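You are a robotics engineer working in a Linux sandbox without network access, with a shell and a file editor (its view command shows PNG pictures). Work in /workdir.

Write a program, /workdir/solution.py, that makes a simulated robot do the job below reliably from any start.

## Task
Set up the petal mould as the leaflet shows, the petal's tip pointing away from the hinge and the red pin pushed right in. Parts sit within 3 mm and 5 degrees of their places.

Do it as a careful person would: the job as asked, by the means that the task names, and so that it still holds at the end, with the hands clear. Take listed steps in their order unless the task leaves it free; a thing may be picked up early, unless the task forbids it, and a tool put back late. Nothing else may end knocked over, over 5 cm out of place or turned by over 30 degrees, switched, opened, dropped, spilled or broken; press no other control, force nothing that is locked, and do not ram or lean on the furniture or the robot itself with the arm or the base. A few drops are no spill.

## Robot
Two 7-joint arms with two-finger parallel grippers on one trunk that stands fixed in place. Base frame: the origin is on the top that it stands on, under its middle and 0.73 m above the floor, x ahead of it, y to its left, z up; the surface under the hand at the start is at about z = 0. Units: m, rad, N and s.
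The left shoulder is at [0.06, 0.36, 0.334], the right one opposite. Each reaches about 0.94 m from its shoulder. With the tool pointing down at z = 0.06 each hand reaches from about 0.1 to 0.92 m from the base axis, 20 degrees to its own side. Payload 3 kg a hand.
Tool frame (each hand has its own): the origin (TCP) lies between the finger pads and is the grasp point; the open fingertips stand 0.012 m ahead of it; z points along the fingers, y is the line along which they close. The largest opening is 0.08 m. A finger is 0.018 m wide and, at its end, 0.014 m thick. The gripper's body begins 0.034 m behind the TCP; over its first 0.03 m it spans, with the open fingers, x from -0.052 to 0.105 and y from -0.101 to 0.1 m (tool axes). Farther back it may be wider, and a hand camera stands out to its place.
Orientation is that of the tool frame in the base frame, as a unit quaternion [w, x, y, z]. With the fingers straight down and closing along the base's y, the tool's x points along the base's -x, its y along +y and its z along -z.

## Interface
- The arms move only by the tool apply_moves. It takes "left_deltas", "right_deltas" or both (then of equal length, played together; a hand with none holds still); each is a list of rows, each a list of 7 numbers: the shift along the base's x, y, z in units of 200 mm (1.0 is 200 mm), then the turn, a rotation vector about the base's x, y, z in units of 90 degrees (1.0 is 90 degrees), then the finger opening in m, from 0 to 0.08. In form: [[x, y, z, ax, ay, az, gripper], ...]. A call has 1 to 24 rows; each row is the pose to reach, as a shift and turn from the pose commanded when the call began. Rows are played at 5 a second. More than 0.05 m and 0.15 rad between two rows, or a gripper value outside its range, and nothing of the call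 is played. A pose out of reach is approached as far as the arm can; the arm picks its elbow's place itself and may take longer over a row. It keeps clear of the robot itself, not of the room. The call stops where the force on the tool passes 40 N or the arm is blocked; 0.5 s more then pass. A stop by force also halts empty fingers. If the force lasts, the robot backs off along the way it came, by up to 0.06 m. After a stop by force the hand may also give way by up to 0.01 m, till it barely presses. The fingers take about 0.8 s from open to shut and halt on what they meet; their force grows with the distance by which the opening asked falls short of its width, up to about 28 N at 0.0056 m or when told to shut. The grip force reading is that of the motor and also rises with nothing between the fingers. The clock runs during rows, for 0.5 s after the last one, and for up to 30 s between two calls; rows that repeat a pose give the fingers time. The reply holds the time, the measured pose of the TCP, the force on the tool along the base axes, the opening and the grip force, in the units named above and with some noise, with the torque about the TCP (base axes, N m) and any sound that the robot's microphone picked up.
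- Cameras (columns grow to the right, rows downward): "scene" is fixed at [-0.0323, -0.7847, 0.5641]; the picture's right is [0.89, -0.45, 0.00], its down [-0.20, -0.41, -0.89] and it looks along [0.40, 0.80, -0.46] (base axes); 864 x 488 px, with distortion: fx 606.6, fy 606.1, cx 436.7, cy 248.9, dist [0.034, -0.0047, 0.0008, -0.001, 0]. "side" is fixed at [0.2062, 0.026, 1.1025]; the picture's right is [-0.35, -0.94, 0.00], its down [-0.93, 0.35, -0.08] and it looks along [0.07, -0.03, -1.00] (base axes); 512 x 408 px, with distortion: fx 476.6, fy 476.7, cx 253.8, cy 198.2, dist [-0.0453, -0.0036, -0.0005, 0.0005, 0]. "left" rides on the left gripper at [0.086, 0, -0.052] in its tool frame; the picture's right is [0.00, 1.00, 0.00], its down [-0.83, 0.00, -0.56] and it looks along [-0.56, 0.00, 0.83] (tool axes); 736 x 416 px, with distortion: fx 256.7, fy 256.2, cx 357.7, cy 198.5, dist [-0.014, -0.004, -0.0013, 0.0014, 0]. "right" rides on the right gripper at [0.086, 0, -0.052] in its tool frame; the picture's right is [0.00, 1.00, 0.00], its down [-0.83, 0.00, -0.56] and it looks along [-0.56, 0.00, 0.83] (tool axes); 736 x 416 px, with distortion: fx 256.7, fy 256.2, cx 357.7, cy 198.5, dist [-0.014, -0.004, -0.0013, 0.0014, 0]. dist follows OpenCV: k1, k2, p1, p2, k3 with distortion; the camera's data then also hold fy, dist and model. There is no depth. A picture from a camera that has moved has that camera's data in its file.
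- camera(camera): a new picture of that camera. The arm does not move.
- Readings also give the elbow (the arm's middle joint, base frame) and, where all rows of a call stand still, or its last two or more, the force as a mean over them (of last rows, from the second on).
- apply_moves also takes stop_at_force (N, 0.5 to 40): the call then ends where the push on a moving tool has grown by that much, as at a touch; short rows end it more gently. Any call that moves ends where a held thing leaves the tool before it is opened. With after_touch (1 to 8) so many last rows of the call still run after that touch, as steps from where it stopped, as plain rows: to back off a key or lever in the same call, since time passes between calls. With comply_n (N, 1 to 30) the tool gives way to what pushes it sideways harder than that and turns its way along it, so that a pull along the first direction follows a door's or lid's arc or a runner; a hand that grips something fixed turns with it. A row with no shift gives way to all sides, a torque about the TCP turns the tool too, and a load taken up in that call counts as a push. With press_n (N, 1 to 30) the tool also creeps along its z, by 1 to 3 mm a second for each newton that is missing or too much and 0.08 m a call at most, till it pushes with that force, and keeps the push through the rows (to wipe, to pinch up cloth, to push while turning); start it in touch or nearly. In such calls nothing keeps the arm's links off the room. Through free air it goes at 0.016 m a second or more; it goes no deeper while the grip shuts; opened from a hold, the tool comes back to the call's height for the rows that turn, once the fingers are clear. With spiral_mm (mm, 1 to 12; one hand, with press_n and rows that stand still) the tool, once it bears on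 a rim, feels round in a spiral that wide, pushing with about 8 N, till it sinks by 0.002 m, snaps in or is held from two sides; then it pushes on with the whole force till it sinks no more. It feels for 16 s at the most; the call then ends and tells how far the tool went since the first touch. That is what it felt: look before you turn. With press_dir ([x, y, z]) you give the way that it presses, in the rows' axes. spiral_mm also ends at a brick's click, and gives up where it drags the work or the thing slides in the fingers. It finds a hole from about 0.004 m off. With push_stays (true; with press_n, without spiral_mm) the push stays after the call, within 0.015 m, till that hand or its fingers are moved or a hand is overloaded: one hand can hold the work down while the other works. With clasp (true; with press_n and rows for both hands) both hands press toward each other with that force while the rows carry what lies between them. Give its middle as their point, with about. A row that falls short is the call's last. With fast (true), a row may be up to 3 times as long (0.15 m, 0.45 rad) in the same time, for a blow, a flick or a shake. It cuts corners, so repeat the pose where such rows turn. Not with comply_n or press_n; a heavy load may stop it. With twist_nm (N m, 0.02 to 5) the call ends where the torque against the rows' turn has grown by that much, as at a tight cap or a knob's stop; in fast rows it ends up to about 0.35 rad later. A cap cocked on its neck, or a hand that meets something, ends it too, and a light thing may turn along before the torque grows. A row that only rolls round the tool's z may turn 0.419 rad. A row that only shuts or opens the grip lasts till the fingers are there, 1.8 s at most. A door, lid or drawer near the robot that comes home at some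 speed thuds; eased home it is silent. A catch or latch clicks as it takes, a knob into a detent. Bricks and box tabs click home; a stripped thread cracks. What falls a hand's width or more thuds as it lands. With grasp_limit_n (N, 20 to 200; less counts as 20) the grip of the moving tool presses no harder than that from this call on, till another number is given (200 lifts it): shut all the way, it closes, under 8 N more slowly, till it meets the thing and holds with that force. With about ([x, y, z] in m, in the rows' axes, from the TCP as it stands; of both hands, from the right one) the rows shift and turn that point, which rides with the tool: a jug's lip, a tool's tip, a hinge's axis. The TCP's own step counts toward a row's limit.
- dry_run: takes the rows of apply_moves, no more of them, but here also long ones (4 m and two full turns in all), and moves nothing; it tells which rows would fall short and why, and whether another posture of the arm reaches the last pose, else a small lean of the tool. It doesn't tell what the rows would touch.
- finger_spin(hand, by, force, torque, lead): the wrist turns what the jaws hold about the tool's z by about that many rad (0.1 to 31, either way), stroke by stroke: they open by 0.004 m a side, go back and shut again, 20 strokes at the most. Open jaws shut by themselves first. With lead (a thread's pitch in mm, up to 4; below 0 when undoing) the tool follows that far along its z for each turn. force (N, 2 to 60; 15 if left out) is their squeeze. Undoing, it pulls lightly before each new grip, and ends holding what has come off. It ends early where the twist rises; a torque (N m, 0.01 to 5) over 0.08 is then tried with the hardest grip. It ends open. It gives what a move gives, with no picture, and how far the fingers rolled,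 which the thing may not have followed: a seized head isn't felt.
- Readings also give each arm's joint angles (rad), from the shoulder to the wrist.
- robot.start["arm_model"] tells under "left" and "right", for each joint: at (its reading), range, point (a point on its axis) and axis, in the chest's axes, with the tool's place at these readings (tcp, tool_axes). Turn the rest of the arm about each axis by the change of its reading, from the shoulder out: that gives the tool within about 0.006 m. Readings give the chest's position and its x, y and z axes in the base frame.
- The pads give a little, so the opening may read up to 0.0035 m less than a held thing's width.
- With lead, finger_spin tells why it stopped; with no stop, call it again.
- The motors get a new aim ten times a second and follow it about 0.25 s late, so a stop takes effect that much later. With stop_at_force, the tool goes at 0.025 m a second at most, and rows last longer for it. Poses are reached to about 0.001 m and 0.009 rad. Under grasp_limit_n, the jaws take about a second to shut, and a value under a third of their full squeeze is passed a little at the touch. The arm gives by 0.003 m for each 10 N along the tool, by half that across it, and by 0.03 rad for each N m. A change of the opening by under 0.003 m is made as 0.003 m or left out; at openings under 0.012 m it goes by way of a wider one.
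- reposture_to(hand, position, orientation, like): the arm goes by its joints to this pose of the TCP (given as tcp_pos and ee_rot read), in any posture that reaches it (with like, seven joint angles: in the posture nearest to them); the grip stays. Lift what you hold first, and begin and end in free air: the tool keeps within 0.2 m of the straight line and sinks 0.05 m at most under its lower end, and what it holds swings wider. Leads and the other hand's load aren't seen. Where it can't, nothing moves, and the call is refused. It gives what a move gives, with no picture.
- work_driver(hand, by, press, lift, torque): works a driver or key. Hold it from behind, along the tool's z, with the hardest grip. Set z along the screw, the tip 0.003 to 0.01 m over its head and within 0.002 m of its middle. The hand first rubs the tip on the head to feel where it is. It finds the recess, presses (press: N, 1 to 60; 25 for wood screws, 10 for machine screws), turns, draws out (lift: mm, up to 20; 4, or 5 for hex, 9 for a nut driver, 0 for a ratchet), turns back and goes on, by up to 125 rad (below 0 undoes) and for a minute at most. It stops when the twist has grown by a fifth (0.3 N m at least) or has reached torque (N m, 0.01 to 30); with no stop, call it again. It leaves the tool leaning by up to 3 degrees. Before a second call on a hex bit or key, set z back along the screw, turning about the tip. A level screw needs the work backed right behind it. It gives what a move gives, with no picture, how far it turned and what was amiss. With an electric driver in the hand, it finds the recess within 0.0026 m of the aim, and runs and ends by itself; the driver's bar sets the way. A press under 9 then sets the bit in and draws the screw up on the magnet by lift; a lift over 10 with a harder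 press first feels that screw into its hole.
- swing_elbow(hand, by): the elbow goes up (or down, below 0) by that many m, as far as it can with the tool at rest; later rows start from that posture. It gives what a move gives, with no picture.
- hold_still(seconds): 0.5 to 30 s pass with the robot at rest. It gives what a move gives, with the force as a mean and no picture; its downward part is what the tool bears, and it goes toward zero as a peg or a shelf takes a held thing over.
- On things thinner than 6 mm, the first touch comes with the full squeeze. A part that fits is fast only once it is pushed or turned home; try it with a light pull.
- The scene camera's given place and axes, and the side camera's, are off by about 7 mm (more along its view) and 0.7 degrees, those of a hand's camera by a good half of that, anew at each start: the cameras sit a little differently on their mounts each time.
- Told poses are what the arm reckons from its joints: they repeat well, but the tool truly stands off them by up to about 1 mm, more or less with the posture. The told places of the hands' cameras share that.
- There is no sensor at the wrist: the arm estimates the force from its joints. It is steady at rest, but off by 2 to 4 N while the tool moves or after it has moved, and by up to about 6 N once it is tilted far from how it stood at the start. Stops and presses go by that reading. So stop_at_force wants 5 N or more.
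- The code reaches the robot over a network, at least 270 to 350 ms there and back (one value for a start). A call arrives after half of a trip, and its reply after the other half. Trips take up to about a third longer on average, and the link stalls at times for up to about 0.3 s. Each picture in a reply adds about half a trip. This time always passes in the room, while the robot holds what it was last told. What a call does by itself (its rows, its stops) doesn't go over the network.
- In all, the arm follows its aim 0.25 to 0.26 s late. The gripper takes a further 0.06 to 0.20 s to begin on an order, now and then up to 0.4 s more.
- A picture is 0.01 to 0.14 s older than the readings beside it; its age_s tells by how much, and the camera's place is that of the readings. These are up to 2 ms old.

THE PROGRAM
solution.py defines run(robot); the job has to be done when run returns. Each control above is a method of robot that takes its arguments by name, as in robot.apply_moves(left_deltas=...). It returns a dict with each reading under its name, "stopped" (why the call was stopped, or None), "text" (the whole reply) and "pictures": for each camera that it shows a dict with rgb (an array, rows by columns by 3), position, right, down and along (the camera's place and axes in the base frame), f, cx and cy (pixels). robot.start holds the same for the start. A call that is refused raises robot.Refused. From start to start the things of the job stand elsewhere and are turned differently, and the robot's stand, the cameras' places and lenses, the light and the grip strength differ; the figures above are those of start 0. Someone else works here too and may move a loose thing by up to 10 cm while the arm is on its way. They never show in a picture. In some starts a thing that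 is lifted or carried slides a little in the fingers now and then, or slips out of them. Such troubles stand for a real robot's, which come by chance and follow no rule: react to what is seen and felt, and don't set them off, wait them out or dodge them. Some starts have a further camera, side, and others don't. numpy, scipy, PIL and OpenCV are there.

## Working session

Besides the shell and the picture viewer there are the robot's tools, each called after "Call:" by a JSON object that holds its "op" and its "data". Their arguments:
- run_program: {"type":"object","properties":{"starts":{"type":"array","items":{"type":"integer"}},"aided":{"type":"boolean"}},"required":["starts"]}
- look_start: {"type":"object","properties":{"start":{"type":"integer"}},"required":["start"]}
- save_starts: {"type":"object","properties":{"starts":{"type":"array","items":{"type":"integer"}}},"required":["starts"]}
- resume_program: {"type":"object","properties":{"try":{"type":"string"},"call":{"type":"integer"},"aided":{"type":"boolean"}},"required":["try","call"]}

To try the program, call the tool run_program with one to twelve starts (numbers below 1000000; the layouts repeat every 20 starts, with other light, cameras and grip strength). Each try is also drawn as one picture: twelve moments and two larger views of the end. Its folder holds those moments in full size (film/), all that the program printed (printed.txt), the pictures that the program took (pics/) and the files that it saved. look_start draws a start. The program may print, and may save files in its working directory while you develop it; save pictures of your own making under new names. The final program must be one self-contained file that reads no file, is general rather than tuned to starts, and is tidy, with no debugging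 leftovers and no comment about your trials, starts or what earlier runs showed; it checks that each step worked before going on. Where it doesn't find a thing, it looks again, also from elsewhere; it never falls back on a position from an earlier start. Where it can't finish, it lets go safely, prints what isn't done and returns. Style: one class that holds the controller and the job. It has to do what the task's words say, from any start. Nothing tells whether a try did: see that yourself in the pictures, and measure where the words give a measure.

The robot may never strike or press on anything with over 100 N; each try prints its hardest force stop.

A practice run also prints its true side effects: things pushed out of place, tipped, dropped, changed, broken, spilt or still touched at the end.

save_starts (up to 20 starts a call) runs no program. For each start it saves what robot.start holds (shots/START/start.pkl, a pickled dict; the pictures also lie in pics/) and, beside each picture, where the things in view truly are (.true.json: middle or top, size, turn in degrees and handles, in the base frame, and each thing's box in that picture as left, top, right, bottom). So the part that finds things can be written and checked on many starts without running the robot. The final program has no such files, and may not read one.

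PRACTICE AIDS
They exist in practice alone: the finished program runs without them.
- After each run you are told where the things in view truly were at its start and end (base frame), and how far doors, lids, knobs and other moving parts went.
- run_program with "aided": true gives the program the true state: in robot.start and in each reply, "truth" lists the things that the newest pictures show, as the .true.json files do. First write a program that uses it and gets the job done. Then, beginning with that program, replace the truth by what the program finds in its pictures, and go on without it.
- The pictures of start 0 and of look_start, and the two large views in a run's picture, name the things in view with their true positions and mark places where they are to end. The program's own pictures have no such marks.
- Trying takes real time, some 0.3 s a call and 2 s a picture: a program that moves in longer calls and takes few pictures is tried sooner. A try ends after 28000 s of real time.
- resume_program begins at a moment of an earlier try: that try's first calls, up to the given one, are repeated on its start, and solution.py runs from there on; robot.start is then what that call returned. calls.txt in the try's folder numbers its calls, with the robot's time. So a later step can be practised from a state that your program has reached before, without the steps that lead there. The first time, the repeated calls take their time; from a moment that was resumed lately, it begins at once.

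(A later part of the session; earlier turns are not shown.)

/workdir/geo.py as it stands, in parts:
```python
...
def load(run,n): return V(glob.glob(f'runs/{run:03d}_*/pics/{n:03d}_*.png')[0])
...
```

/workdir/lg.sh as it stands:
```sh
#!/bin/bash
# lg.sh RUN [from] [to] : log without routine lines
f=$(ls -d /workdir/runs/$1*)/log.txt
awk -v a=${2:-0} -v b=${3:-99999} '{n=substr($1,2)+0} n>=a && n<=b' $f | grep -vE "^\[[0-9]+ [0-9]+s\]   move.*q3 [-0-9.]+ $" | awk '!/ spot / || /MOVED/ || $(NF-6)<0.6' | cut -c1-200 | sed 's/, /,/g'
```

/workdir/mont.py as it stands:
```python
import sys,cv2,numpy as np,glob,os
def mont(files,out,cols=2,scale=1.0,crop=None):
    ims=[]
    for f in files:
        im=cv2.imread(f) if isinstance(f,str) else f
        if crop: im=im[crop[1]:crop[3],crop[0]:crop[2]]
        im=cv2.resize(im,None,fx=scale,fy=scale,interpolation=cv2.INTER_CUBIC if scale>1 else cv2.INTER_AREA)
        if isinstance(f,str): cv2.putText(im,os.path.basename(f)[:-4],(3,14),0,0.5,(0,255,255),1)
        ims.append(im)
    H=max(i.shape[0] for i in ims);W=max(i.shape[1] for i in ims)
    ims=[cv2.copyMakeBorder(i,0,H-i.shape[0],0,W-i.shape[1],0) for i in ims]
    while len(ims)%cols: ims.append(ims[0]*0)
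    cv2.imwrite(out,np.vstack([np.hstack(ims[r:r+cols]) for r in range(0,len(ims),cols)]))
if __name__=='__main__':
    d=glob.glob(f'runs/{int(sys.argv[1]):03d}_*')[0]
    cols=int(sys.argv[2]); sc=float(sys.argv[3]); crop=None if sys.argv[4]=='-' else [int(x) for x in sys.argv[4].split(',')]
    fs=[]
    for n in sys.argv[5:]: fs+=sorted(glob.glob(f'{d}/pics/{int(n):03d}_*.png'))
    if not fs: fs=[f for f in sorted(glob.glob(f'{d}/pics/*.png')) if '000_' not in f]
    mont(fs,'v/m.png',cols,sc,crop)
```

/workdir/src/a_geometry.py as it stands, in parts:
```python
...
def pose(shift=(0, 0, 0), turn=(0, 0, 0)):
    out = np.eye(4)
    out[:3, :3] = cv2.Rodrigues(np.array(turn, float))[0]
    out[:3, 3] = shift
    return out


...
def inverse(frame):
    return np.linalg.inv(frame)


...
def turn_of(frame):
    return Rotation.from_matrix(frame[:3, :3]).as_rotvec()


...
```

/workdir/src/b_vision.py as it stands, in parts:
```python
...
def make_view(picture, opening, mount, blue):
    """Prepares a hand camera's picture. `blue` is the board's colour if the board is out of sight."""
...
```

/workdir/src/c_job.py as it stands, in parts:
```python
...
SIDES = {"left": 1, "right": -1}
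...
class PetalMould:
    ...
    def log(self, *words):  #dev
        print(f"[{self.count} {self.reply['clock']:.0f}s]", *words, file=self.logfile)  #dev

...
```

```bash
cd /workdir && ./lg.sh 009 71 235 | cut -c1-260
```

```text
[73 198s] spot pin 73 [452.3,-69.4,27.0,-0.0,0.0,-0.9] rank 0.71 e 0.71 c 1.00 s 0.98 MOVED
[73 198s] state saved
[73 198s] way deckle left [26.0,-0.0,17.5,-0.0,-170.0,-0.0] 0.07200000000000001 3.52
[79 224s] check 79 [1.0,0.1,-0.0,-0.3,-0.1,0.0] rank 0.47 e 0.86 c 0.59 s 0.76
[83 234s] held 83 slid [1.6,0.6,-0.9,0.0,0.4,-0.3] rank 0.68 e 0.77 c 0.96 s 0.69 0
[83 234s] base 83 [275.8,35.4,9.0,-0.0,0.0,-90.1] rank 0.51 e 0.89 c 0.80 s 0.25
[85 237s] held 85 slid [-0.0,-0.0,-0.0,-0.1,0.0,-0.0] rank 0.76 e 0.83 c 1.00 s 0.69 0
[85 237s] base 85 [275.8,35.4,9.0,-0.0,-0.0,-90.1] rank 0.00 e 0.00 c 0.00 s 0.01
[85 237s] off [-0.6,0.4,6.6,-0.0,-0.1,-0.2]
[87 242s]   move left 4 [274.9,2.7,62.4,-122.7,-121.5,-10.4] err [-0.4,-1.0,4.0,0.0,0.2,-0.1] F [-0.2,-0.4,-0.4] w 0.0556 q7 -0.161 q3 0.497 stopped in row 4 (left hand): the force on the 
[88 242s] held 88 slid [-0.2,-0.0,-0.1,-0.1,2.4,0.2] rank 0.71 e 0.77 c 1.00 s 0.69 0
[88 242s] base 88 [275.7,35.9,9.2,-0.0,0.0,-90.1] rank 0.34 e 0.96 c 0.70 s 0.07
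[88 242s] short [-0.1  0.2  2.9]
[92 249s] held 92 slid [0.0,0.0,0.1,0.1,0.1,-0.0] rank 0.64 e 0.75 c 0.93 s 0.69 0
[92 249s] base 92 [275.8,35.5,8.9,-0.0,0.0,-90.1] rank 0.46 e 0.95 c 0.70 s 0.22
[94 252s] held 94 slid [-0.1,0.1,-0.1,0.1,0.0,-0.0] rank 0.74 e 0.81 c 1.00 s 0.69 0
[94 252s] base 94 [275.8,35.5,9.0,-0.0,-0.0,-90.1] rank 0.00 e 0.00 c 0.00 s 0.01
[94 252s] off [-1.3,0.5,7.3,-0.2,0.2,0.1]
[96 257s]   move left 4 [275.6,2.7,62.4,-123.3,-122.8,-8.4] err [0.4,-1.4,4.1,0.7,0.4,0.1] F [-0.9,-2.8,-0.6] w 0.0556 q7 -0.168 q3 0.49 stopped in row 4 (left hand): the force on the tool
[97 257s] held 97 slid [-0.0,-0.1,-0.0,-0.1,1.2,0.1] rank 0.72 e 0.79 c 1.00 s 0.69 0
[97 257s] base 97 [275.6,35.7,9.0,0.0,-0.0,-90.2] rank 0.33 e 0.97 c 0.70 s 0.05
[97 257s] short [-0.1  0.7  2.9]
[101 264s] held 101 slid [0.0,0.1,0.0,0.3,0.0,-0.0] rank 0.61 e 0.73 c 0.91 s 0.69 0
[101 264s] base 101 [275.8,35.5,9.0,-0.0,0.0,-90.1] rank 0.46 e 0.93 c 0.73 s 0.22
[103 268s] held 103 slid [-0.1,-0.1,-0.1,-0.0,0.1,-0.0] rank 0.74 e 0.82 c 1.00 s 0.69 0
[103 268s] base 103 [275.8,35.5,9.0,-0.0,-0.0,-90.1] rank 0.00 e 0.00 c 0.00 s 0.01
[103 268s] off [-1.4,0.3,7.3,-0.1,0.1,0.2]
[105 272s]   move left 4 [275.3,2.8,61.8,-124.3,-123.9,-6.9] err [0.1,-1.4,3.5,0.3,0.2,0.1] F [0.2,-0.8,0.0] w 0.0556 q7 -0.166 q3 0.482 stopped in row 4 (left hand): the force on the tool
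[106 272s] held 106 slid [-0.1,-0.0,-0.1,-0.1,1.4,0.0] rank 0.69 e 0.76 c 1.00 s 0.69 0
[106 272s] base 106 [275.4,35.4,9.0,-0.0,-0.0,-90.2] rank 0.33 e 0.99 c 0.70 s 0.05
[106 272s] short [0.2 0.2 2.2]
[109 282s]   move left 22 [483.1,349.6,150.8,35.2,-171.5,1.2] err [-28.6,-48.5,0.5,-0.1,0.6,-15.9] F [0.7,-1.3,0.8] w 0.0 q7 0.377 q3 0.168 stopped in row 18 (left hand): the held thing le
[109 282s]    TEXT heard: thud
[115 290s] spot deckle 114 [438.3,308.9,8.9,0.0,0.0,11.0] rank 0.77 e 0.80 c 1.00 s 0.85 MOVED
[115 290s] state saved
[115 290s] way deckle left [26.0,-0.0,17.5,-0.0,-170.0,-0.0] 0.07200000000000001 3.52
[121 313s] check 121 [0.7,0.2,-0.1,0.1,-0.1,0.0] rank 0.79 e 0.90 c 0.95 s 0.75
[125 322s] held 125 slid [1.5,0.4,-0.8,0.2,-0.2,-0.2] rank 0.65 e 0.77 c 0.93 s 0.69 0
[125 322s] base 125 [275.8,35.4,9.0,-0.0,0.0,-90.1] rank 0.57 e 0.91 c 0.88 s 0.25
[127 325s] held 127 slid [-0.1,0.0,-0.1,0.0,0.1,-0.1] rank 0.76 e 0.83 c 1.00 s 0.69 0
[127 325s] base 127 [275.8,35.4,9.0,-0.0,-0.0,-90.1] rank 0.00 e 0.00 c 0.00 s 0.01
[127 325s] off [-1.5,0.8,7.0,0.0,0.1,-0.1]
[129 330s]   move left 4 [274.8,2.8,61.9,-122.4,-121.2,-10.9] err [-0.5,-1.5,3.7,0.3,0.1,-0.0] F [-0.8,-0.6,-1.0] w 0.0556 q7 -0.143 q3 0.529 stopped in row 4 (left hand): the force on the
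[130 330s] held 130 slid [-0.2,-0.0,-0.1,-0.2,1.7,0.2] rank 0.69 e 0.76 c 1.00 s 0.68 0
[130 330s] base 130 [275.8,35.4,9.3,0.0,0.0,-90.1] rank 0.36 e 0.95 c 0.70 s 0.09
[130 330s] short [0.2 0.1 2.4]
[134 337s] held 134 slid [0.0,0.1,0.0,0.4,0.1,0.0] rank 0.65 e 0.76 c 0.95 s 0.69 0
[134 337s] base 134 [275.9,35.4,9.0,-0.0,0.0,-90.1] rank 0.48 e 0.91 c 0.76 s 0.24
[136 341s] held 136 slid [-0.1,-0.1,-0.1,-0.1,0.0,0.0] rank 0.74 e 0.81 c 1.00 s 0.68 0
[136 341s] base 136 [275.9,35.4,9.0,-0.0,-0.0,-90.1] rank 0.00 e 0.00 c 0.00 s 0.01
[136 341s] off [-1.6,0.2,7.0,-0.1,0.3,0.1]
[138 346s]   move left 4 [275.5,3.3,62.3,-122.8,-122.5,-9.4] err [0.2,-1.2,4.1,0.6,0.2,0.2] F [-0.3,0.4,1.0] w 0.0556 q7 -0.147 q3 0.52 stopped in row 4 (left hand): the force on the tool 
[139 346s] held 139 slid [-0.1,0.1,-0.1,-0.1,2.0,0.0] rank 0.70 e 0.76 c 1.00 s 0.69 0
[139 346s] base 139 [275.9,35.7,9.1,-0.0,-0.0,-90.1] rank 0.33 e 0.97 c 0.70 s 0.06
[139 346s] short [-0.4  0.7  3. ]
[143 352s] held 143 slid [-0.0,0.0,0.0,0.3,0.0,0.1] rank 0.69 e 0.76 c 1.00 s 0.69 0
[143 352s] base 143 [275.9,35.7,8.8,-0.0,0.0,-90.2] rank 0.51 e 0.92 c 0.81 s 0.22
[145 356s] held 145 slid [-0.0,-0.0,-0.1,0.1,0.0,-0.0] rank 0.74 e 0.81 c 1.00 s 0.70 0
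[145 356s] base 145 [275.9,35.7,9.0,-0.0,-0.0,-90.2] rank 0.00 e 0.00 c 0.00 s 0.01
[145 356s] off [-1.1,0.2,6.8,-0.0,0.1,-0.1]
[147 361s]   move left 4 [275.0,3.4,62.2,-124.2,-123.8,-7.4] err [-0.2,-1.6,4.2,0.4,0.1,0.2] F [0.1,-1.9,-0.3] w 0.0556 q7 -0.148 q3 0.508 stopped in row 4 (left hand): the force on the to
[148 361s] held 148 slid [-0.1,-0.0,-0.1,-0.1,1.6,0.0] rank 0.70 e 0.77 c 1.00 s 0.68 0
[148 361s] base 148 [275.8,36.1,9.0,0.0,-0.0,-90.1] rank 0.32 e 0.94 c 0.70 s 0.05
[148 361s] short [0.3 0.6 2.6]
[153 373s] held 153 slid [0.2,-0.0,-0.1,-0.1,0.0,-0.0] rank 0.70 e 0.85 c 0.92 s 0.68 0
[155 378s]   move left 4 [464.0,315.7,29.3,14.3,-170.7,1.2] err [0.3,0.6,2.6,0.1,-0.1,-0.1] F [-0.9,-0.2,0.0] w 0.0556 q7 0.29 q3 0.169 stopped in row 4 (left hand): the force on the tool 
[161 385s] state saved
[161 385s] way deckle left [26.0,-0.0,17.5,-0.0,-170.0,-0.0] 0.07200000000000001 3.52
[167 409s] check 167 [0.6,0.1,-0.2,-0.1,0.0,0.1] rank 0.77 e 0.89 c 0.93 s 0.75
[171 418s] held 171 slid [1.1,0.7,-1.1,0.1,-0.1,-0.3] rank 0.68 e 0.79 c 0.94 s 0.69 0
[171 418s] base 171 [275.7,35.6,9.0,-0.0,0.0,-90.2] rank 0.57 e 0.89 c 0.91 s 0.25
[173 421s] held 173 slid [-0.1,0.1,0.0,0.1,0.1,-0.1] rank 0.72 e 0.79 c 1.00 s 0.69 0
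[173 421s] base 173 [275.7,35.6,9.0,-0.0,-0.0,-90.2] rank 0.00 e 0.00 c 0.00 s 0.01
[173 421s] off [-1.2,0.7,6.5,-0.2,-0.1,-0.0]
[175 426s]   move left 4 [274.6,2.8,62.6,-122.6,-121.2,-10.9] err [-0.5,-1.4,4.1,0.2,0.3,0.0] F [0.2,-0.1,-0.2] w 0.0556 q7 -0.112 q3 0.593 stopped in row 4 (left hand): the force on the t
[176 426s] held 176 slid [-0.2,0.0,-0.1,-0.2,2.5,0.2] rank 0.72 e 0.78 c 1.00 s 0.70 0
[176 426s] base 176 [275.7,35.7,9.1,0.0,0.0,-90.1] rank 0.35 e 0.94 c 0.70 s 0.08
[176 426s] short [-0.4 -0.1  2.9]
[180 433s] held 180 slid [-0.0,0.0,-0.0,0.1,0.1,-0.0] rank 0.63 e 0.76 c 0.90 s 0.69 0
[180 433s] base 180 [275.9,35.5,8.8,-0.0,0.0,-90.2] rank 0.51 e 0.93 c 0.80 s 0.22
[182 436s] held 182 slid [0.1,-0.0,0.8,-0.0,-2.9,0.1] rank 0.73 e 0.80 c 1.00 s 0.69 0
[182 436s] base 182 [275.6,34.7,9.0,-0.0,0.0,-90.3] rank 0.31 e 0.91 c 0.70 s 0.05
[182 436s] off [-1.2,0.5,4.9,-0.2,-2.7,-0.1]
[184 440s] held 184 slid [0.0,-0.0,-0.0,-0.1,-0.1,0.0] rank 0.76 e 0.83 c 1.00 s 0.69 0
[184 440s] base 184 [275.4,36.4,9.0,-0.0,-0.0,-90.4] rank 0.34 e 0.97 c 0.70 s 0.06
[184 440s] off [-1.5,0.6,6.5,0.1,-0.3,-0.1]
[186 444s]   move left 4 [275.3,3.0,63.1,-122.2,-121.5,-11.1] err [-0.1,-1.0,4.2,-0.0,0.2,0.1] F [0.6,-0.3,-0.6] w 0.0556 q7 -0.11 q3 0.585 stopped in row 4 (left hand): the force on the t
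[187 444s] held 187 slid [-0.3,0.1,-0.1,0.0,2.6,0.1] rank 0.72 e 0.79 c 1.00 s 0.71 0
[187 444s] base 187 [275.9,35.9,9.1,-0.0,0.0,-90.1] rank 0.49 e 0.97 c 1.00 s 0.07
[187 444s] short [-0.5  0.6  3.1]
[191 451s] held 191 slid [0.0,0.1,0.1,0.3,0.1,-0.0] rank 0.64 e 0.76 c 0.92 s 0.70 0
[191 451s] base 191 [275.8,35.6,9.1,-0.0,0.0,-90.2] rank 0.46 e 0.94 c 0.71 s 0.22
[193 455s] held 193 slid [-0.1,-0.1,-0.1,-0.1,0.0,-0.0] rank 0.76 e 0.83 c 1.00 s 0.70 0
[193 455s] base 193 [275.8,35.6,9.0,-0.0,-0.0,-90.2] rank 0.00 e 0.00 c 0.00 s 0.01
[193 455s] off [-1.2,1.2,7.0,0.2,0.0,-0.1]
[195 460s]   move left 4 [275.4,3.1,63.2,-123.7,-123.0,-8.9] err [0.3,-1.4,4.1,0.3,0.1,0.0] F [-0.4,-0.8,-0.3] w 0.0556 q7 -0.115 q3 0.571 stopped in row 4 (left hand): the force on the to
[196 460s] held 196 slid [-0.1,0.0,-0.1,-0.0,2.5,0.1] rank 0.71 e 0.78 c 1.00 s 0.69 0
[196 460s] base 196 [275.6,35.9,8.9,0.0,0.0,-90.2] rank 0.32 e 0.96 c 0.70 s 0.05
[196 460s] short [-0.4  0.8  3.2]
[200 472s]   move left 7 [465.2,317.4,48.7,13.8,-169.7,1.0] err [0.2,0.5,-0.2,-0.0,0.3,-0.2] F [0.2,-0.8,0.8] w 0.032 q7 0.293 q3 0.229 stopped in row 7 (left hand): the held thing left th
[206 479s] spot deckle 205 [438.2,313.8,16.0,-1.7,4.9,8.7] rank 0.77 e 0.90 c 1.00 s 0.84 MOVED
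[206 479s] state saved
[206 479s] way deckle left [26.0,-0.0,17.5,-0.0,-170.0,-0.0] 0.07200000000000001 3.52
[212 502s] check 212 [0.8,0.3,-0.3,0.0,-0.1,0.0] rank 0.76 e 0.89 c 0.92 s 0.75
[217 513s] held 217 slid [1.2,-0.0,0.6,0.3,-4.6,-0.1] rank 0.67 e 0.82 c 0.89 s 0.70 0
[217 513s] base 217 [275.9,35.4,9.2,-0.0,0.0,-90.1] rank 0.56 e 0.90 c 0.88 s 0.25
[219 516s] held 219 slid [0.1,0.0,-0.0,0.1,-0.1,0.1] rank 0.78 e 0.86 c 1.00 s 0.70 0
[219 516s] base 219 [275.5,35.4,9.0,-0.0,0.0,-90.1] rank 0.34 e 0.99 c 0.70 s 0.06
[219 516s] off [-1.2,0.3,6.4,-0.2,-0.3,0.1]
[221 521s]   move left 4 [275.2,2.2,63.9,-119.9,-119.2,-16.2] err [-0.1,-1.0,4.0,0.1,-0.1,-0.1] F [1.2,-0.2,-0.9] w 0.0556 q7 -0.063 q3 0.63 stopped in row 4 (left hand): the force on the 
[222 521s] held 222 slid [-0.3,-0.1,-0.0,-0.3,2.5,0.0] rank 0.72 e 0.79 c 1.00 s 0.70 0
[222 521s] base 222 [275.8,35.4,9.3,0.0,-0.0,-90.0] rank 0.54 e 0.96 c 1.00 s 0.10
[222 521s] short [-0.4  0.3  3. ]
[226 528s] held 226 slid [0.0,0.1,0.0,0.3,0.0,0.0] rank 0.67 e 0.79 c 0.92 s 0.70 0
[226 528s] base 226 [275.6,35.6,9.0,-0.0,0.0,-90.1] rank 0.55 e 0.90 c 0.86 s 0.25
[228 532s] held 228 slid [-0.2,-0.1,-0.1,-0.2,0.4,-0.2] rank 0.69 e 0.75 c 1.00 s 0.70 0
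[228 532s] base 228 [275.4,35.4,9.0,0.0,0.0,-90.2] rank 0.34 e 0.98 c 0.70 s 0.06
[228 532s] off [-1.2,0.4,7.1,0.2,0.6,0.1]
[230 536s]   move left 4 [275.2,2.6,63.2,-121.4,-120.9,-13.1] err [0.1,-1.2,3.5,0.2,-0.2,0.1] F [0.4,-1.2,0.4] w 0.0556 q7 -0.077 q3 0.618 stopped in row 4 (left hand): the force on the to
[231 536s] held 231 slid [-0.0,0.1,1.2,0.4,-0.6,0.2] rank 0.69 e 0.75 c 1.00 s 0.73 0
[231 536s] base 231 [275.7,35.0,9.0,0.0,-0.0,-90.1] rank 0.53 e 0.91 c 1.00 s 0.12
[231 536s] short [-0.3  0.4 -0.5]
```

View /workdir/runs/009_start11/film.png

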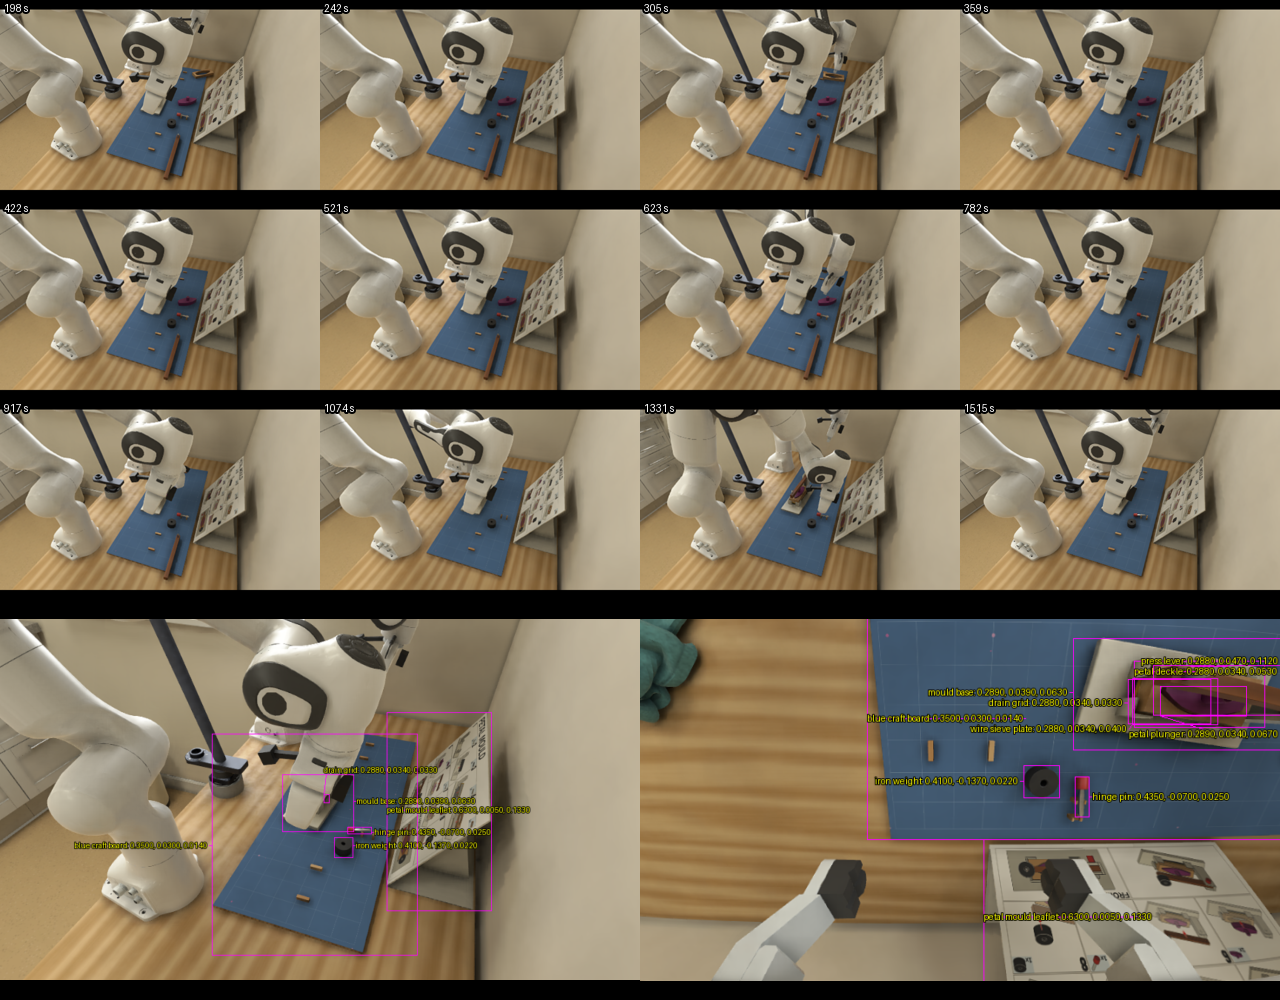

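```bash
cd /workdir && cat > t.py <<'E'
from dev import *
for i in (0,3,7,11,15):
    s=pickle.load(open(f'shots/{i}/start.pkl','rb'))
    for h in SIDES:
        T=pose(s[h+'_tcp_pos']); T[:3,:3]=Rotation.from_quat(np.roll(s[h+'_ee_rot'],-1)).as_matrix()
        v=make_view(s['pictures'][h],0.08,np.eye(4),np.ones(3))
        D=inverse(T)@v.tool; print(i,h,D[:3,3]*1000,np.degrees(turn_of(D)))
E
python3 t.py; grep -E "^\[(84|85|86) " runs/009_start11/log.txt | grep move | cut -c1-170
```

```text
0 left [0.89 0.26 1.08] [-0.05 -0.01 -0.01]
0 right [ 0.55 -0.17 -0.59] [-0.09 -0.06  0.03]
3 left [-0.85  1.06  1.12] [ 0.02 -0.06  0.08]
3 right [ 0.37  0.37 -0.56] [ 0.02 -0.04  0.07]
7 left [ 0.89 -0.29  1.01] [-0.05 -0.01 -0.05]
7 right [ 0.07 -0.49 -0.56] [-0.03 -0.04 -0.05]
11 left [-0.21  1.2   0.92] [ 0.02 -0.12  0.01]
11 right [ 0.14  0.53 -0.41] [ 0.04 -0.07  0.02]
15 left [-1.07 -0.14  0.79] [-0.05 -0.07 -0.08]
15 right [-0.71  0.52 -0.42] [-0.02 -0.01 -0.07]
[84 237s]   move left 6 [275.1, 3.4, 83.4, -123.0, -121.4, -10.4] err [-0.1, -0.3, -0.2, -0.1, 0.2, -0.3] F [0.0, -1.1, -0.9] w 0.0556 q7 -0.22 q3 0.543 
[86 240s]   move left 4 [274.9, 3.6, 75.3, -122.9, -121.3, -10.4] err [-0.4, -0.1, -0.3, 0.0, 0.2, -0.2] F [-0.2, -0.7, -1.6] w 0.0556 q7 -0.195 q3 0.525 
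```

```bash
cd /workdir && ./lg.sh 009 232 400 | grep -vE "base .* rank 0.00| off " | cut -c1-175 | sed 's/rank/r/; s/ q7.*stopped/ STOP/' | head -70
```

```text
[236 545s] base 236 [275.6,35.5,9.3,0.0,0.0,-90.1] r 0.70 e 0.79 c 1.00 s 0.62
[236 545s] inspect deckle 236 [0.5,-0.5,2.4,-0.9,-2.9,-0.8] r 0.40 e 0.58 c 0.70 s 0.96 [np.float64(0.4),np.float64(0.39)]
[239 550s] state saved
[239 550s] way deckle right [0.0,0.0,16.0,180.0,0.0,0.0] 0.07200000000000001 4.0
[245 576s] check 245 [-0.1,-0.0,1.1,0.3,-0.6,0.3] r 0.64 e 0.71 c 1.00 s 0.67
[250 584s] held 250 slid [0.8,0.4,0.8,-0.4,-0.5,0.3] r 0.73 e 0.83 c 1.00 s 0.59 0
[250 584s] base 250 [274.5,35.6,9.0,-0.0,-0.0,-90.1] r 0.50 e 0.88 c 0.75 s 0.32
[252 588s] held 252 slid [0.0,-0.0,-0.0,-0.1,0.0,0.0] r 0.68 e 0.78 c 1.00 s 0.59 0
[252 588s] base 252 [274.3,35.5,9.2,-0.0,-0.0,-89.9] r 0.37 e 0.78 c 0.70 s 0.22
[255 593s] held 255 slid [0.0,0.0,-0.0,0.0,-0.0,-0.0] r 0.63 e 0.72 c 1.00 s 0.58 0
[255 593s] base 255 [274.1,35.8,9.3,-0.0,-0.0,-90.0] r 0.39 e 0.78 c 0.70 s 0.27
[255 593s] short [-0.4 -0.3 -0.3]
[260 601s] base 260 [274.4,35.5,9.2,0.0,-0.0,-90.0] r 0.75 e 0.86 c 1.00 s 0.56
[260 601s] inspect deckle 260 [-0.5,-0.3,-0.9,0.1,0.2,-0.2] r 0.83 e 0.90 c 1.00 s 0.71 [np.float64(0.83),np.float64(0.69)]
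[263 606s] state saved
[263 606s] way plunger left [0.0,0.0,41.0,68.9,166.3,0.0] 0.034 4.0
[269 631s] check 269 [1.1,0.7,-0.1,0.1,-0.2,-0.8] r 0.04 e 0.19 c 0.25 s 0.71
[274 639s] spot plunger 273 [414.3,-6.9,8.9,-0.0,-0.0,29.8] r 0.83 e 0.84 c 1.00 s 0.96 MOVED
[274 639s] state saved
[274 639s] way plunger left [0.0,0.0,41.0,68.9,166.3,0.0] 0.034 4.0
[280 666s] check 280 [0.7,-0.9,-0.5,-0.8,-0.5,0.7] r 0.73 e 0.80 c 1.00 s 0.69
[285 676s] held 285 slid [0.1,-0.3,-0.9,-0.1,-0.2,-0.2] r 0.64 e 0.82 c 0.91 s 0.55 2
[285 676s] base 285 [275.1,35.6,9.0,0.0,-0.0,-90.1] r 0.67 e 0.83 c 1.00 s 0.41
[287 679s] held 287 slid [-0.0,-0.1,0.0,-0.2,-0.0,-0.1] r 0.62 e 0.84 c 0.86 s 0.55 0
[287 679s] base 287 [275.7,35.5,8.9,0.0,0.0,-90.0] r 0.61 e 0.74 c 1.00 s 0.47
[289 684s]   move left 4 [274.4,30.3,99.0,-166.5,-68.1,-0.9] err [-0.8,-0.3,17.3,0.0,-0.1,0.1] F [-1.4,-3.2,-0.1] w 0.0172 STOP in row 2 (left hand): the
[290 684s] held 290 slid [-0.2,0.0,-0.1,0.2,1.4,0.6] r 0.64 e 0.76 c 0.97 s 0.57 0
[290 684s] base 290 [275.5,35.5,9.2,0.0,0.0,-90.1] r 0.62 e 0.78 c 1.00 s 0.40
[290 684s] short [-1.1  0.3 14.6]
[294 692s] held 294 slid [0.0,-0.0,0.1,0.0,-1.2,-0.7] r 0.59 e 0.80 c 0.87 s 0.54 2
[294 692s] base 294 [275.2,35.6,9.0,-0.0,-0.0,-90.1] r 0.67 e 0.84 c 1.00 s 0.41
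[296 695s] held 296 slid [0.0,-0.1,0.0,-0.2,-0.1,-0.1] r 0.59 e 0.80 c 0.86 s 0.54 0
[296 695s] base 296 [275.6,35.8,9.2,0.0,0.0,-90.1] r 0.64 e 0.77 c 1.00 s 0.47
[298 698s] held 298 slid [0.0,0.0,-0.0,-0.0,0.1,-0.0] r 0.61 e 0.81 c 0.87 s 0.56 0
[298 698s] base 298 [275.5,35.5,9.1,0.0,0.0,-90.1] r 0.63 e 0.77 c 1.00 s 0.47
[300 702s] held 300 slid [-0.0,0.0,0.0,-0.0,0.2,0.0] r 0.63 e 0.82 c 0.89 s 0.57 0
[300 702s] base 300 [275.5,35.5,9.1,0.0,0.0,-90.0] r 0.64 e 0.77 c 1.00 s 0.47
[304 712s] held 304 slid [0.3,0.0,-0.2,0.1,-0.1,-0.0] r 0.66 e 0.76 c 1.00 s 0.57 0
[306 717s]   move left 4 [415.6,-5.9,49.2,24.8,177.6,-0.2] err [0.9,0.9,2.5,-0.0,0.0,-0.4] F [-0.1,-0.9,0.1] w 0.0172 STOP in row 4 (left hand): the force 
[312 726s] state saved
[312 726s] way plunger left [0.0,0.0,41.0,68.9,166.3,0.0] 0.034 4.0
[318 751s] check 318 [0.6,-0.5,-0.7,-0.9,-0.5,0.5] r 0.72 e 0.79 c 1.00 s 0.69
[322 760s] held 322 slid [0.5,0.3,-1.0,-0.0,-0.2,-0.4] r 0.65 e 0.82 c 0.92 s 0.55 0
[322 760s] base 322 [275.3,35.8,9.0,-0.0,-0.0,-90.1] r 0.66 e 0.83 c 1.00 s 0.40
[324 764s] held 324 slid [-0.1,-0.1,0.0,-0.2,0.1,-0.0] r 0.65 e 0.80 c 0.94 s 0.54 0
[324 764s] base 324 [275.9,35.7,9.0,0.0,0.0,-90.0] r 0.65 e 0.79 c 1.00 s 0.48
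[326 768s]   move left 4 [275.1,30.5,99.9,-166.2,-67.7,-1.8] err [-0.5,-0.4,17.4,-0.0,-0.0,0.2] F [-1.4,-2.5,0.1] w 0.0172 STOP in row 2 (left hand): the
[327 768s] held 327 slid [-0.0,0.2,-0.2,0.2,1.6,0.5] r 0.57 e 0.75 c 0.87 s 0.60 0
[327 768s] base 327 [275.9,35.8,9.1,0.0,0.0,-90.1] r 0.63 e 0.79 c 1.00 s 0.41
[327 768s] short [-1.5  0.9 15.2]
[331 776s] held 331 slid [0.0,-0.1,0.1,0.2,-1.4,-0.6] r 0.68 e 0.82 c 0.96 s 0.55 0
[331 776s] base 331 [275.4,35.8,9.1,0.0,-0.0,-90.1] r 0.65 e 0.81 c 1.00 s 0.41
[333 779s] held 333 slid [0.0,-0.1,0.0,-0.2,-0.2,-0.0] r 0.66 e 0.83 c 0.93 s 0.55 0
[333 779s] base 333 [275.6,35.7,9.2,0.0,0.0,-90.0] r 0.64 e 0.78 c 1.00 s 0.47
[335 784s]   move left 4 [275.1,30.6,99.8,-166.5,-67.2,-1.8] err [-0.1,-0.3,17.2,-0.0,0.1,-0.1] F [-1.9,-3.7,-0.6] w 0.0172 STOP in row 2 (left hand): th
[336 784s] held 336 slid [-0.1,0.1,-0.2,0.2,0.9,0.5] r 0.58 e 0.75 c 0.90 s 0.55 0
[336 784s] base 336 [275.5,35.7,9.2,0.0,0.0,-90.1] r 0.62 e 0.78 c 1.00 s 0.40
[336 784s] short [-1.3  0.5 15.3]
[340 791s] held 340 slid [0.0,-0.0,0.1,0.1,-0.9,-0.6] r 0.65 e 0.84 c 0.89 s 0.55 0
[340 791s] base 340 [275.2,35.9,9.1,0.0,-0.0,-90.1] r 0.67 e 0.83 c 1.00 s 0.41
[342 794s] held 342 slid [-0.1,-0.1,0.1,-0.2,0.1,-0.0] r 0.65 e 0.81 c 0.94 s 0.55 0
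[342 794s] base 342 [275.7,35.6,9.1,0.0,0.0,-90.1] r 0.64 e 0.77 c 1.00 s 0.48
[344 798s] held 344 slid [0.1,-0.0,-0.0,-0.0,-0.2,-0.0] r 0.67 e 0.84 c 0.92 s 0.55 0
[344 798s] base 344 [275.8,35.6,9.2,0.0,-0.0,-90.0] r 0.64 e 0.77 c 1.00 s 0.48
[346 802s]   move left 4 [275.3,30.9,100.0,-166.6,-67.2,-2.0] err [-0.2,0.1,17.5,-0.1,0.1,0.2] F [-1.1,-1.9,0.2] w 0.0172 STOP in row 2 (left hand): the fo
[347 802s] held 347 slid [-0.1,0.1,-0.2,0.0,1.2,0.4] r 0.57 e 0.74 c 0.88 s 0.56 0
[347 802s] base 347 [275.7,35.6,9.0,0.0,0.0,-90.1] r 0.62 e 0.78 c 1.00 s 0.40
[347 802s] short [-1.4  0.7 15.6]
[352 814s] held 352 slid [0.2,-0.0,-0.0,0.2,-1.1,-0.5] r 0.69 e 0.79 c 1.00 s 0.57 0
[354 819s]   move left 4 [417.5,-4.2,49.8,-26.0,-177.5,-0.4] err [1.3,0.7,2.7,0.1,0.3,-0.3] F [0.6,-0.8,0.2] w 0.0172 STOP in row 4 (left hand): the force 
```

```bash
cd /workdir && cat > lg.sh <<'E'
#!/bin/bash
# lg.sh RUN [from] [to] : log without routine lines
f=$(ls -d /workdir/runs/$1*)/log.txt
awk -v a=${2:-0} -v b=${3:-99999} '{n=substr($1,2)+0} n>=a && n<=b' $f | grep -vE "^\[[0-9]+ [0-9]+s\]   move.*q3 [-0-9.]+ $" | awk '!/ spot / || /MOVED/ || $(NF-6)<0.6' | grep -v "base .* rank 0.00" | sed -E 's/, /,/g; s/rank/r/; s/ q7.*stopped in/ STOP/; s/\((left|right) hand\): the//; s/np.float64//g; s/^\[([0-9]+) [0-9]+s\] +/\1 /; s/-0\.0([],])/0\1/g; s/\.0([],])/\1/g; s/^([0-9]+) (base|held|check) [0-9]+/\1 \2/' | cut -c1-170
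E
./lg.sh 009 360 520 | grep -E "way|short|STOP|inspect|check|spot|TEXT|no way|aside"
```

```text
360 way plunger left [0,0,41,68.9,166.3,0] 0.034 4.0
366 check [0.5,-1.1,-0.9,-0.9,-0.5,0.5] r 0.73 e 0.80 c 1.00 s 0.68
375 short [-0.8  0.1 -0.7]
380 inspect plunger 380 [-4.3,-0.5,4.1,-1.1,-0.4,0.6] r 0.65 e 0.67 c 1.00 s 0.88 [(0.65),(0.41)]
381 move left 17 [342.7,232.7,228.2,-46.1,-160.8,-5.2] err [-37.3,-111.9,-51.8,-0.6,-1.8,-32] F [-0.5,-0.2,-1.2] w 0.0796 STOP row 12  arm was blocked (forearm on somethi
381 TEXT the left forearm leant on something,up to 100 N
381 TEXT hardest press of base,trunk or arm so far: 97 N
381 TEXT stops so far: 1
383 way plunger left [0,0,41,46.6,173.9,0] 0.034 4.0
384 TEXT hardest press of base,trunk or arm so far: 97 N
384 TEXT stops so far: 1
386 TEXT hardest press of base,trunk or arm so far: 97 N
386 TEXT stops so far: 1
387 TEXT hardest press of base,trunk or arm so far: 97 N
387 TEXT stops so far: 1
388 TEXT hardest press of base,trunk or arm so far: 97 N
388 TEXT stops so far: 1
389 check [0.4,2,0.2,-0.2,-0.2,-1] r 0.40 e 0.55 c 0.88 s 0.46
390 TEXT hardest press of base,trunk or arm so far: 97 N
390 TEXT stops so far: 1
391 TEXT hardest press of base,trunk or arm so far: 97 N
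391 TEXT stops so far: 1
392 TEXT hardest press of base,trunk or arm so far: 97 N
392 TEXT stops so far: 1
393 TEXT hardest press of base,trunk or arm so far: 97 N
393 TEXT stops so far: 1
394 TEXT hardest press of base,trunk or arm so far: 97 N
394 TEXT stops so far: 1
396 TEXT hardest press of base,trunk or arm so far: 97 N
396 TEXT stops so far: 1
398 TEXT hardest press of base,trunk or arm so far: 97 N
398 TEXT stops so far: 1
400 TEXT hardest press of base,trunk or arm so far: 97 N
400 TEXT stops so far: 1
401 move left 4 [279.3,34.4,88.4,-166.4,-66.5,-1.8] err [-0.2,-0.4,0.9,-0.2,0.1,-0.1] F [-0.2,-0.3,0.8] w 0.0172 STOP row 4  force on the tool changed by as much as was a
401 TEXT hardest press of base,trunk or arm so far: 97 N
401 TEXT stops so far: 1
402 short [-1.3  0.7 -0.8]
403 TEXT hardest press of base,trunk or arm so far: 97 N
403 TEXT stops so far: 1
404 TEXT hardest press of base,trunk or arm so far: 97 N
404 TEXT stops so far: 1
405 TEXT hardest press of base,trunk or arm so far: 97 N
405 TEXT stops so far: 1
406 TEXT hardest press of base,trunk or arm so far: 97 N
406 TEXT stops so far: 1
407 inspect plunger 407 [-0.9,0.7,0.6,-0.5,0,-0.7] r 0.73 e 0.76 c 1.00 s 0.88 [(0.73),(0.44)]
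408 move left 17 [344.8,237.9,231.2,-44.1,-161.2,-5.2] err [-35.2,-106.7,-48.8,-0.4,-1.7,-30.6] F [-1.5,0.5,-0.7] w 0.0796 STOP row 12  arm was blocked; the commanded pos
408 TEXT the left forearm leant on something,up to 67 N
408 TEXT hardest press of base,trunk or arm so far: 97 N
408 TEXT stops so far: 2
410 way lever right [26,0,15,180,0,0] 0.032 3.5
411 TEXT hardest press of base,trunk or arm so far: 97 N
411 TEXT stops so far: 2
413 TEXT hardest press of base,trunk or arm so far: 97 N
413 TEXT stops so far: 2
414 TEXT hardest press of base,trunk or arm so far: 97 N
414 TEXT stops so far: 2
415 TEXT hardest press of base,trunk or arm so far: 97 N
415 TEXT stops so far: 2
416 check [-0.3,0.4,-0.3,-0.2,-0.2,-0.1] r 0.52 e 0.82 c 0.71 s 0.67
417 TEXT hardest press of base,trunk or arm so far: 97 N
417 TEXT stops so far: 2
418 TEXT hardest press of base,trunk or arm so far: 97 N
418 TEXT stops so far: 2
419 TEXT hardest press of base,trunk or arm so far: 97 N
419 TEXT stops so far: 2
420 TEXT hardest press of base,trunk or arm so far: 97 N
420 TEXT stops so far: 2
422 TEXT hardest press of base,trunk or arm so far: 97 N
422 TEXT stops so far: 2
424 TEXT hardest press of base,trunk or arm so far: 97 N
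424 TEXT stops so far: 2
425 TEXT hardest press of base,trunk or arm so far: 97 N
425 TEXT stops so far: 2
426 short [-0.6 -0.5 -0.5]
427 TEXT hardest press of base,trunk or arm so far: 97 N
427 TEXT stops so far: 2
428 TEXT hardest press of base,trunk or arm so far: 97 N
428 TEXT stops so far: 2
429 TEXT hardest press of base,trunk or arm so far: 97 N
429 TEXT stops so far: 2
430 TEXT hardest press of base,trunk or arm so far: 97 N
430 TEXT stops so far: 2
431 TEXT hardest press of base,trunk or arm so far: 97 N
431 TEXT stops so far: 2
432 TEXT hardest press of base,trunk or arm so far: 97 N
432 TEXT stops so far: 2
433 inspect lever 433 [-0.5,-0.6,0.3,0.1,0.9,0] r 0.81 e 0.81 c 1.00 s 0.96 [(0.81),(0.69)]
433 no way left [380,344.6,280,0,-165,0]
434 TEXT hardest press of base,trunk or arm so far: 97 N
434 TEXT stops so far: 2
435 TEXT hardest press of base,trunk or arm so far: 97 N
435 TEXT stops so far: 2
436 TEXT hardest press of base,trunk or arm so far: 97 N
436 TEXT stops so far: 2
438 way pin left [-26,0,4,0,180,0] 0.034 1.84
439 TEXT hardest press of base,trunk or arm so far: 97 N
439 TEXT stops so far: 2
441 TEXT hardest press of base,trunk or arm so far: 97 N
441 TEXT stops so far: 2
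442 TEXT hardest press of base,trunk or arm so far: 97 N
442 TEXT stops so far: 2
443 TEXT hardest press of base,trunk or arm so far: 97 N
443 TEXT stops so far: 2
444 check [-1.5,0.1,0.8,0,-0.3,0.2] r 0.61 e 0.66 c 1.00 s 0.75
445 TEXT hardest press of base,trunk or arm so far: 97 N
445 TEXT stops so far: 2
446 TEXT hardest press of base,trunk or arm so far: 97 N
446 TEXT stops so far: 2
447 TEXT hardest press of base,trunk or arm so far: 97 N
447 TEXT stops so far: 2
448 TEXT hardest press of base,trunk or arm so far: 97 N
448 TEXT stops so far: 2
449 TEXT hardest press of base,trunk or arm so far: 97 N
449 TEXT stops so far: 2
450 TEXT hardest press of base,trunk or arm so far: 97 N
450 TEXT stops so far: 2
452 TEXT hardest press of base,trunk or arm so far: 97 N
452 TEXT stops so far: 2
453 TEXT hardest press of base,trunk or arm so far: 97 N
453 TEXT stops so far: 2
455 TEXT hardest press of base,trunk or arm so far: 97 N
455 TEXT stops so far: 2
456 move left 5 [244.3,136,105.3,-0.4,179.4,0.2] err [-6.1,-0.1,0.8,0,0.1,0.1] F [0.3,0.1,-0.5] w 0.0168 STOP row 5  force on the tool changed by as much as was asked; th
456 TEXT hardest press of base,trunk or arm so far: 97 N
456 TEXT stops so far: 2
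457 short [-0.4 -5.7  0. ]
458 TEXT hardest press of base,trunk or arm so far: 97 N
458 TEXT stops so far: 2
459 TEXT hardest press of base,trunk or arm so far: 97 N
459 TEXT stops so far: 2
460 TEXT hardest press of base,trunk or arm so far: 97 N
460 TEXT stops so far: 2
462 TEXT hardest press of base,trunk or arm so far: 97 N
462 TEXT stops so far: 2
463 TEXT hardest press of base,trunk or arm so far: 97 N
463 TEXT stops so far: 2
465 TEXT hardest press of base,trunk or arm so far: 97 N
465 TEXT stops so far: 2
466 move left 5 [246.2,136.4,105.1,-0.5,-179.7,0.4] err [-6,0,0.7,-0.3,0.1,0] F [-0.4,-1.1,-0.7] w 0.0168 STOP row 5  force on the tool changed by as much as was asked; t
466 TEXT hardest press of base,trunk or arm so far: 97 N
466 TEXT stops so far: 2
467 short [-0.4 -5.9 -0.1]
468 TEXT hardest press of base,trunk or arm so far: 97 N
468 TEXT stops so far: 2
469 TEXT hardest press of base,trunk or arm so far: 97 N
469 TEXT stops so far: 2
470 TEXT hardest press of base,trunk or arm so far: 97 N
470 TEXT stops so far: 2
472 TEXT hardest press of base,trunk or arm so far: 97 N
472 TEXT stops so far: 2
473 TEXT hardest press of base,trunk or arm so far: 97 N
473 TEXT stops so far: 2
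475 TEXT hardest press of base,trunk or arm so far: 97 N
475 TEXT stops so far: 2
476 move left 5 [248.7,137.4,105.4,-1.2,-177.9,0.2] err [-5.3,0.4,0.7,-0.2,-0.1,0] F [-0.1,-1.1,-1.9] w 0.0168 STOP row 5  force on the tool changed by as much as was ask
476 TEXT hardest press of base,trunk or arm so far: 97 N
476 TEXT stops so far: 2
477 short [-0.5 -5.2  0.1]
478 TEXT hardest press of base,trunk or arm so far: 97 N
478 TEXT stops so far: 2
479 TEXT hardest press of base,trunk or arm so far: 97 N
479 TEXT stops so far: 2
480 TEXT hardest press of base,trunk or arm so far: 97 N
480 TEXT stops so far: 2
481 TEXT hardest press of base,trunk or arm so far: 97 N
481 TEXT stops so far: 2
483 TEXT hardest press of base,trunk or arm so far: 97 N
483 TEXT stops so far: 2
484 move left 4 [424.5,-69.4,32.4,0,-179.2,0.4] err [-0.5,-0.3,1.9,-0.3,-0.3,0] F [0.6,-0.2,0] w 0.0168 STOP row 4  force on the tool changed by as much as was asked; the
484 TEXT hardest press of base,trunk or arm so far: 97 N
484 TEXT stops so far: 2
485 TEXT hardest press of base,trunk or arm so far: 97 N
485 TEXT stops so far: 2
486 TEXT hardest press of base,trunk or arm so far: 97 N
486 TEXT stops so far: 2
487 TEXT hardest press of base,trunk or arm so far: 97 N
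487 TEXT stops so far: 2
488 TEXT hardest press of base,trunk or arm so far: 97 N
488 TEXT stops so far: 2
490 way pin right [-26,0,4,0,180,0] 0.034 2.8
491 TEXT hardest press of base,trunk or arm so far: 97 N
491 TEXT stops so far: 2
493 TEXT hardest press of base,trunk or arm so far: 97 N
493 TEXT stops so far: 2
494 TEXT hardest press of base,trunk or arm so far: 97 N
494 TEXT stops so far: 2
495 TEXT hardest press of base,trunk or arm so far: 97 N
495 TEXT stops so far: 2
496 check [-0.9,0.2,0.6,0,0,-0.1] r 0.73 e 0.78 c 0.97 s 0.87
497 TEXT hardest press of base,trunk or arm so far: 97 N
497 TEXT stops so far: 2
498 TEXT hardest press of base,trunk or arm so far: 97 N
498 TEXT stops so far: 2
499 TEXT hardest press of base,trunk or arm so far: 97 N
499 TEXT stops so far: 2
500 TEXT hardest press of base,trunk or arm so far: 97 N
500 TEXT stops so far: 2
501 TEXT hardest press of base,trunk or arm so far: 97 N
501 TEXT stops so far: 2
503 TEXT hardest press of base,trunk or arm so far: 97 N
503 TEXT stops so far: 2
504 TEXT hardest press of base,trunk or arm so far: 97 N
504 TEXT stops so far: 2
505 TEXT hardest press of base,trunk or arm so far: 97 N
505 TEXT stops so far: 2
507 TEXT hardest press of base,trunk or arm so far: 97 N
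507 TEXT stops so far: 2
508 move right 5 [250.8,137.6,104.6,0.9,180,-1.1] err [-4.7,0.6,-0.1,-0.5,0.1,0.3] F [-1.3,0,-0.3] w 0.0168 STOP row 5  force on the tool changed by as much as was asked;
508 TEXT hardest press of base,trunk or arm so far: 97 N
508 TEXT stops so far: 2
509 short [-0.1 -5.8  0.4]
510 TEXT hardest press of base,trunk or arm so far: 97 N
510 TEXT stops so far: 2
511 TEXT hardest press of base,trunk or arm so far: 97 N
511 TEXT stops so far: 2
512 TEXT hardest press of base,trunk or arm so far: 97 N
512 TEXT stops so far: 2
513 TEXT hardest press of base,trunk or arm so far: 97 N
513 TEXT stops so far: 2
515 TEXT hardest press of base,trunk or arm so far: 97 N
515 TEXT stops so far: 2
516 TEXT hardest press of base,trunk or arm so far: 97 N
516 TEXT stops so far: 2
517 TEXT hardest press of base,trunk or arm so far: 97 N
517 TEXT stops so far: 2
519 TEXT hardest press of base,trunk or arm so far: 97 N
519 TEXT stops so far: 2
520 move right 5 [252.8,137.6,104.5,-3.1,-179.9,0.4] err [-5.7,0.6,-0.1,0,0.4,0] F [-1.8,2.7,2.2] w 0.0168 STOP row 5  force on the tool changed by as much as was asked; 
520 TEXT hardest press of base,trunk or arm so far: 97 N
520 TEXT stops so far: 2
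```

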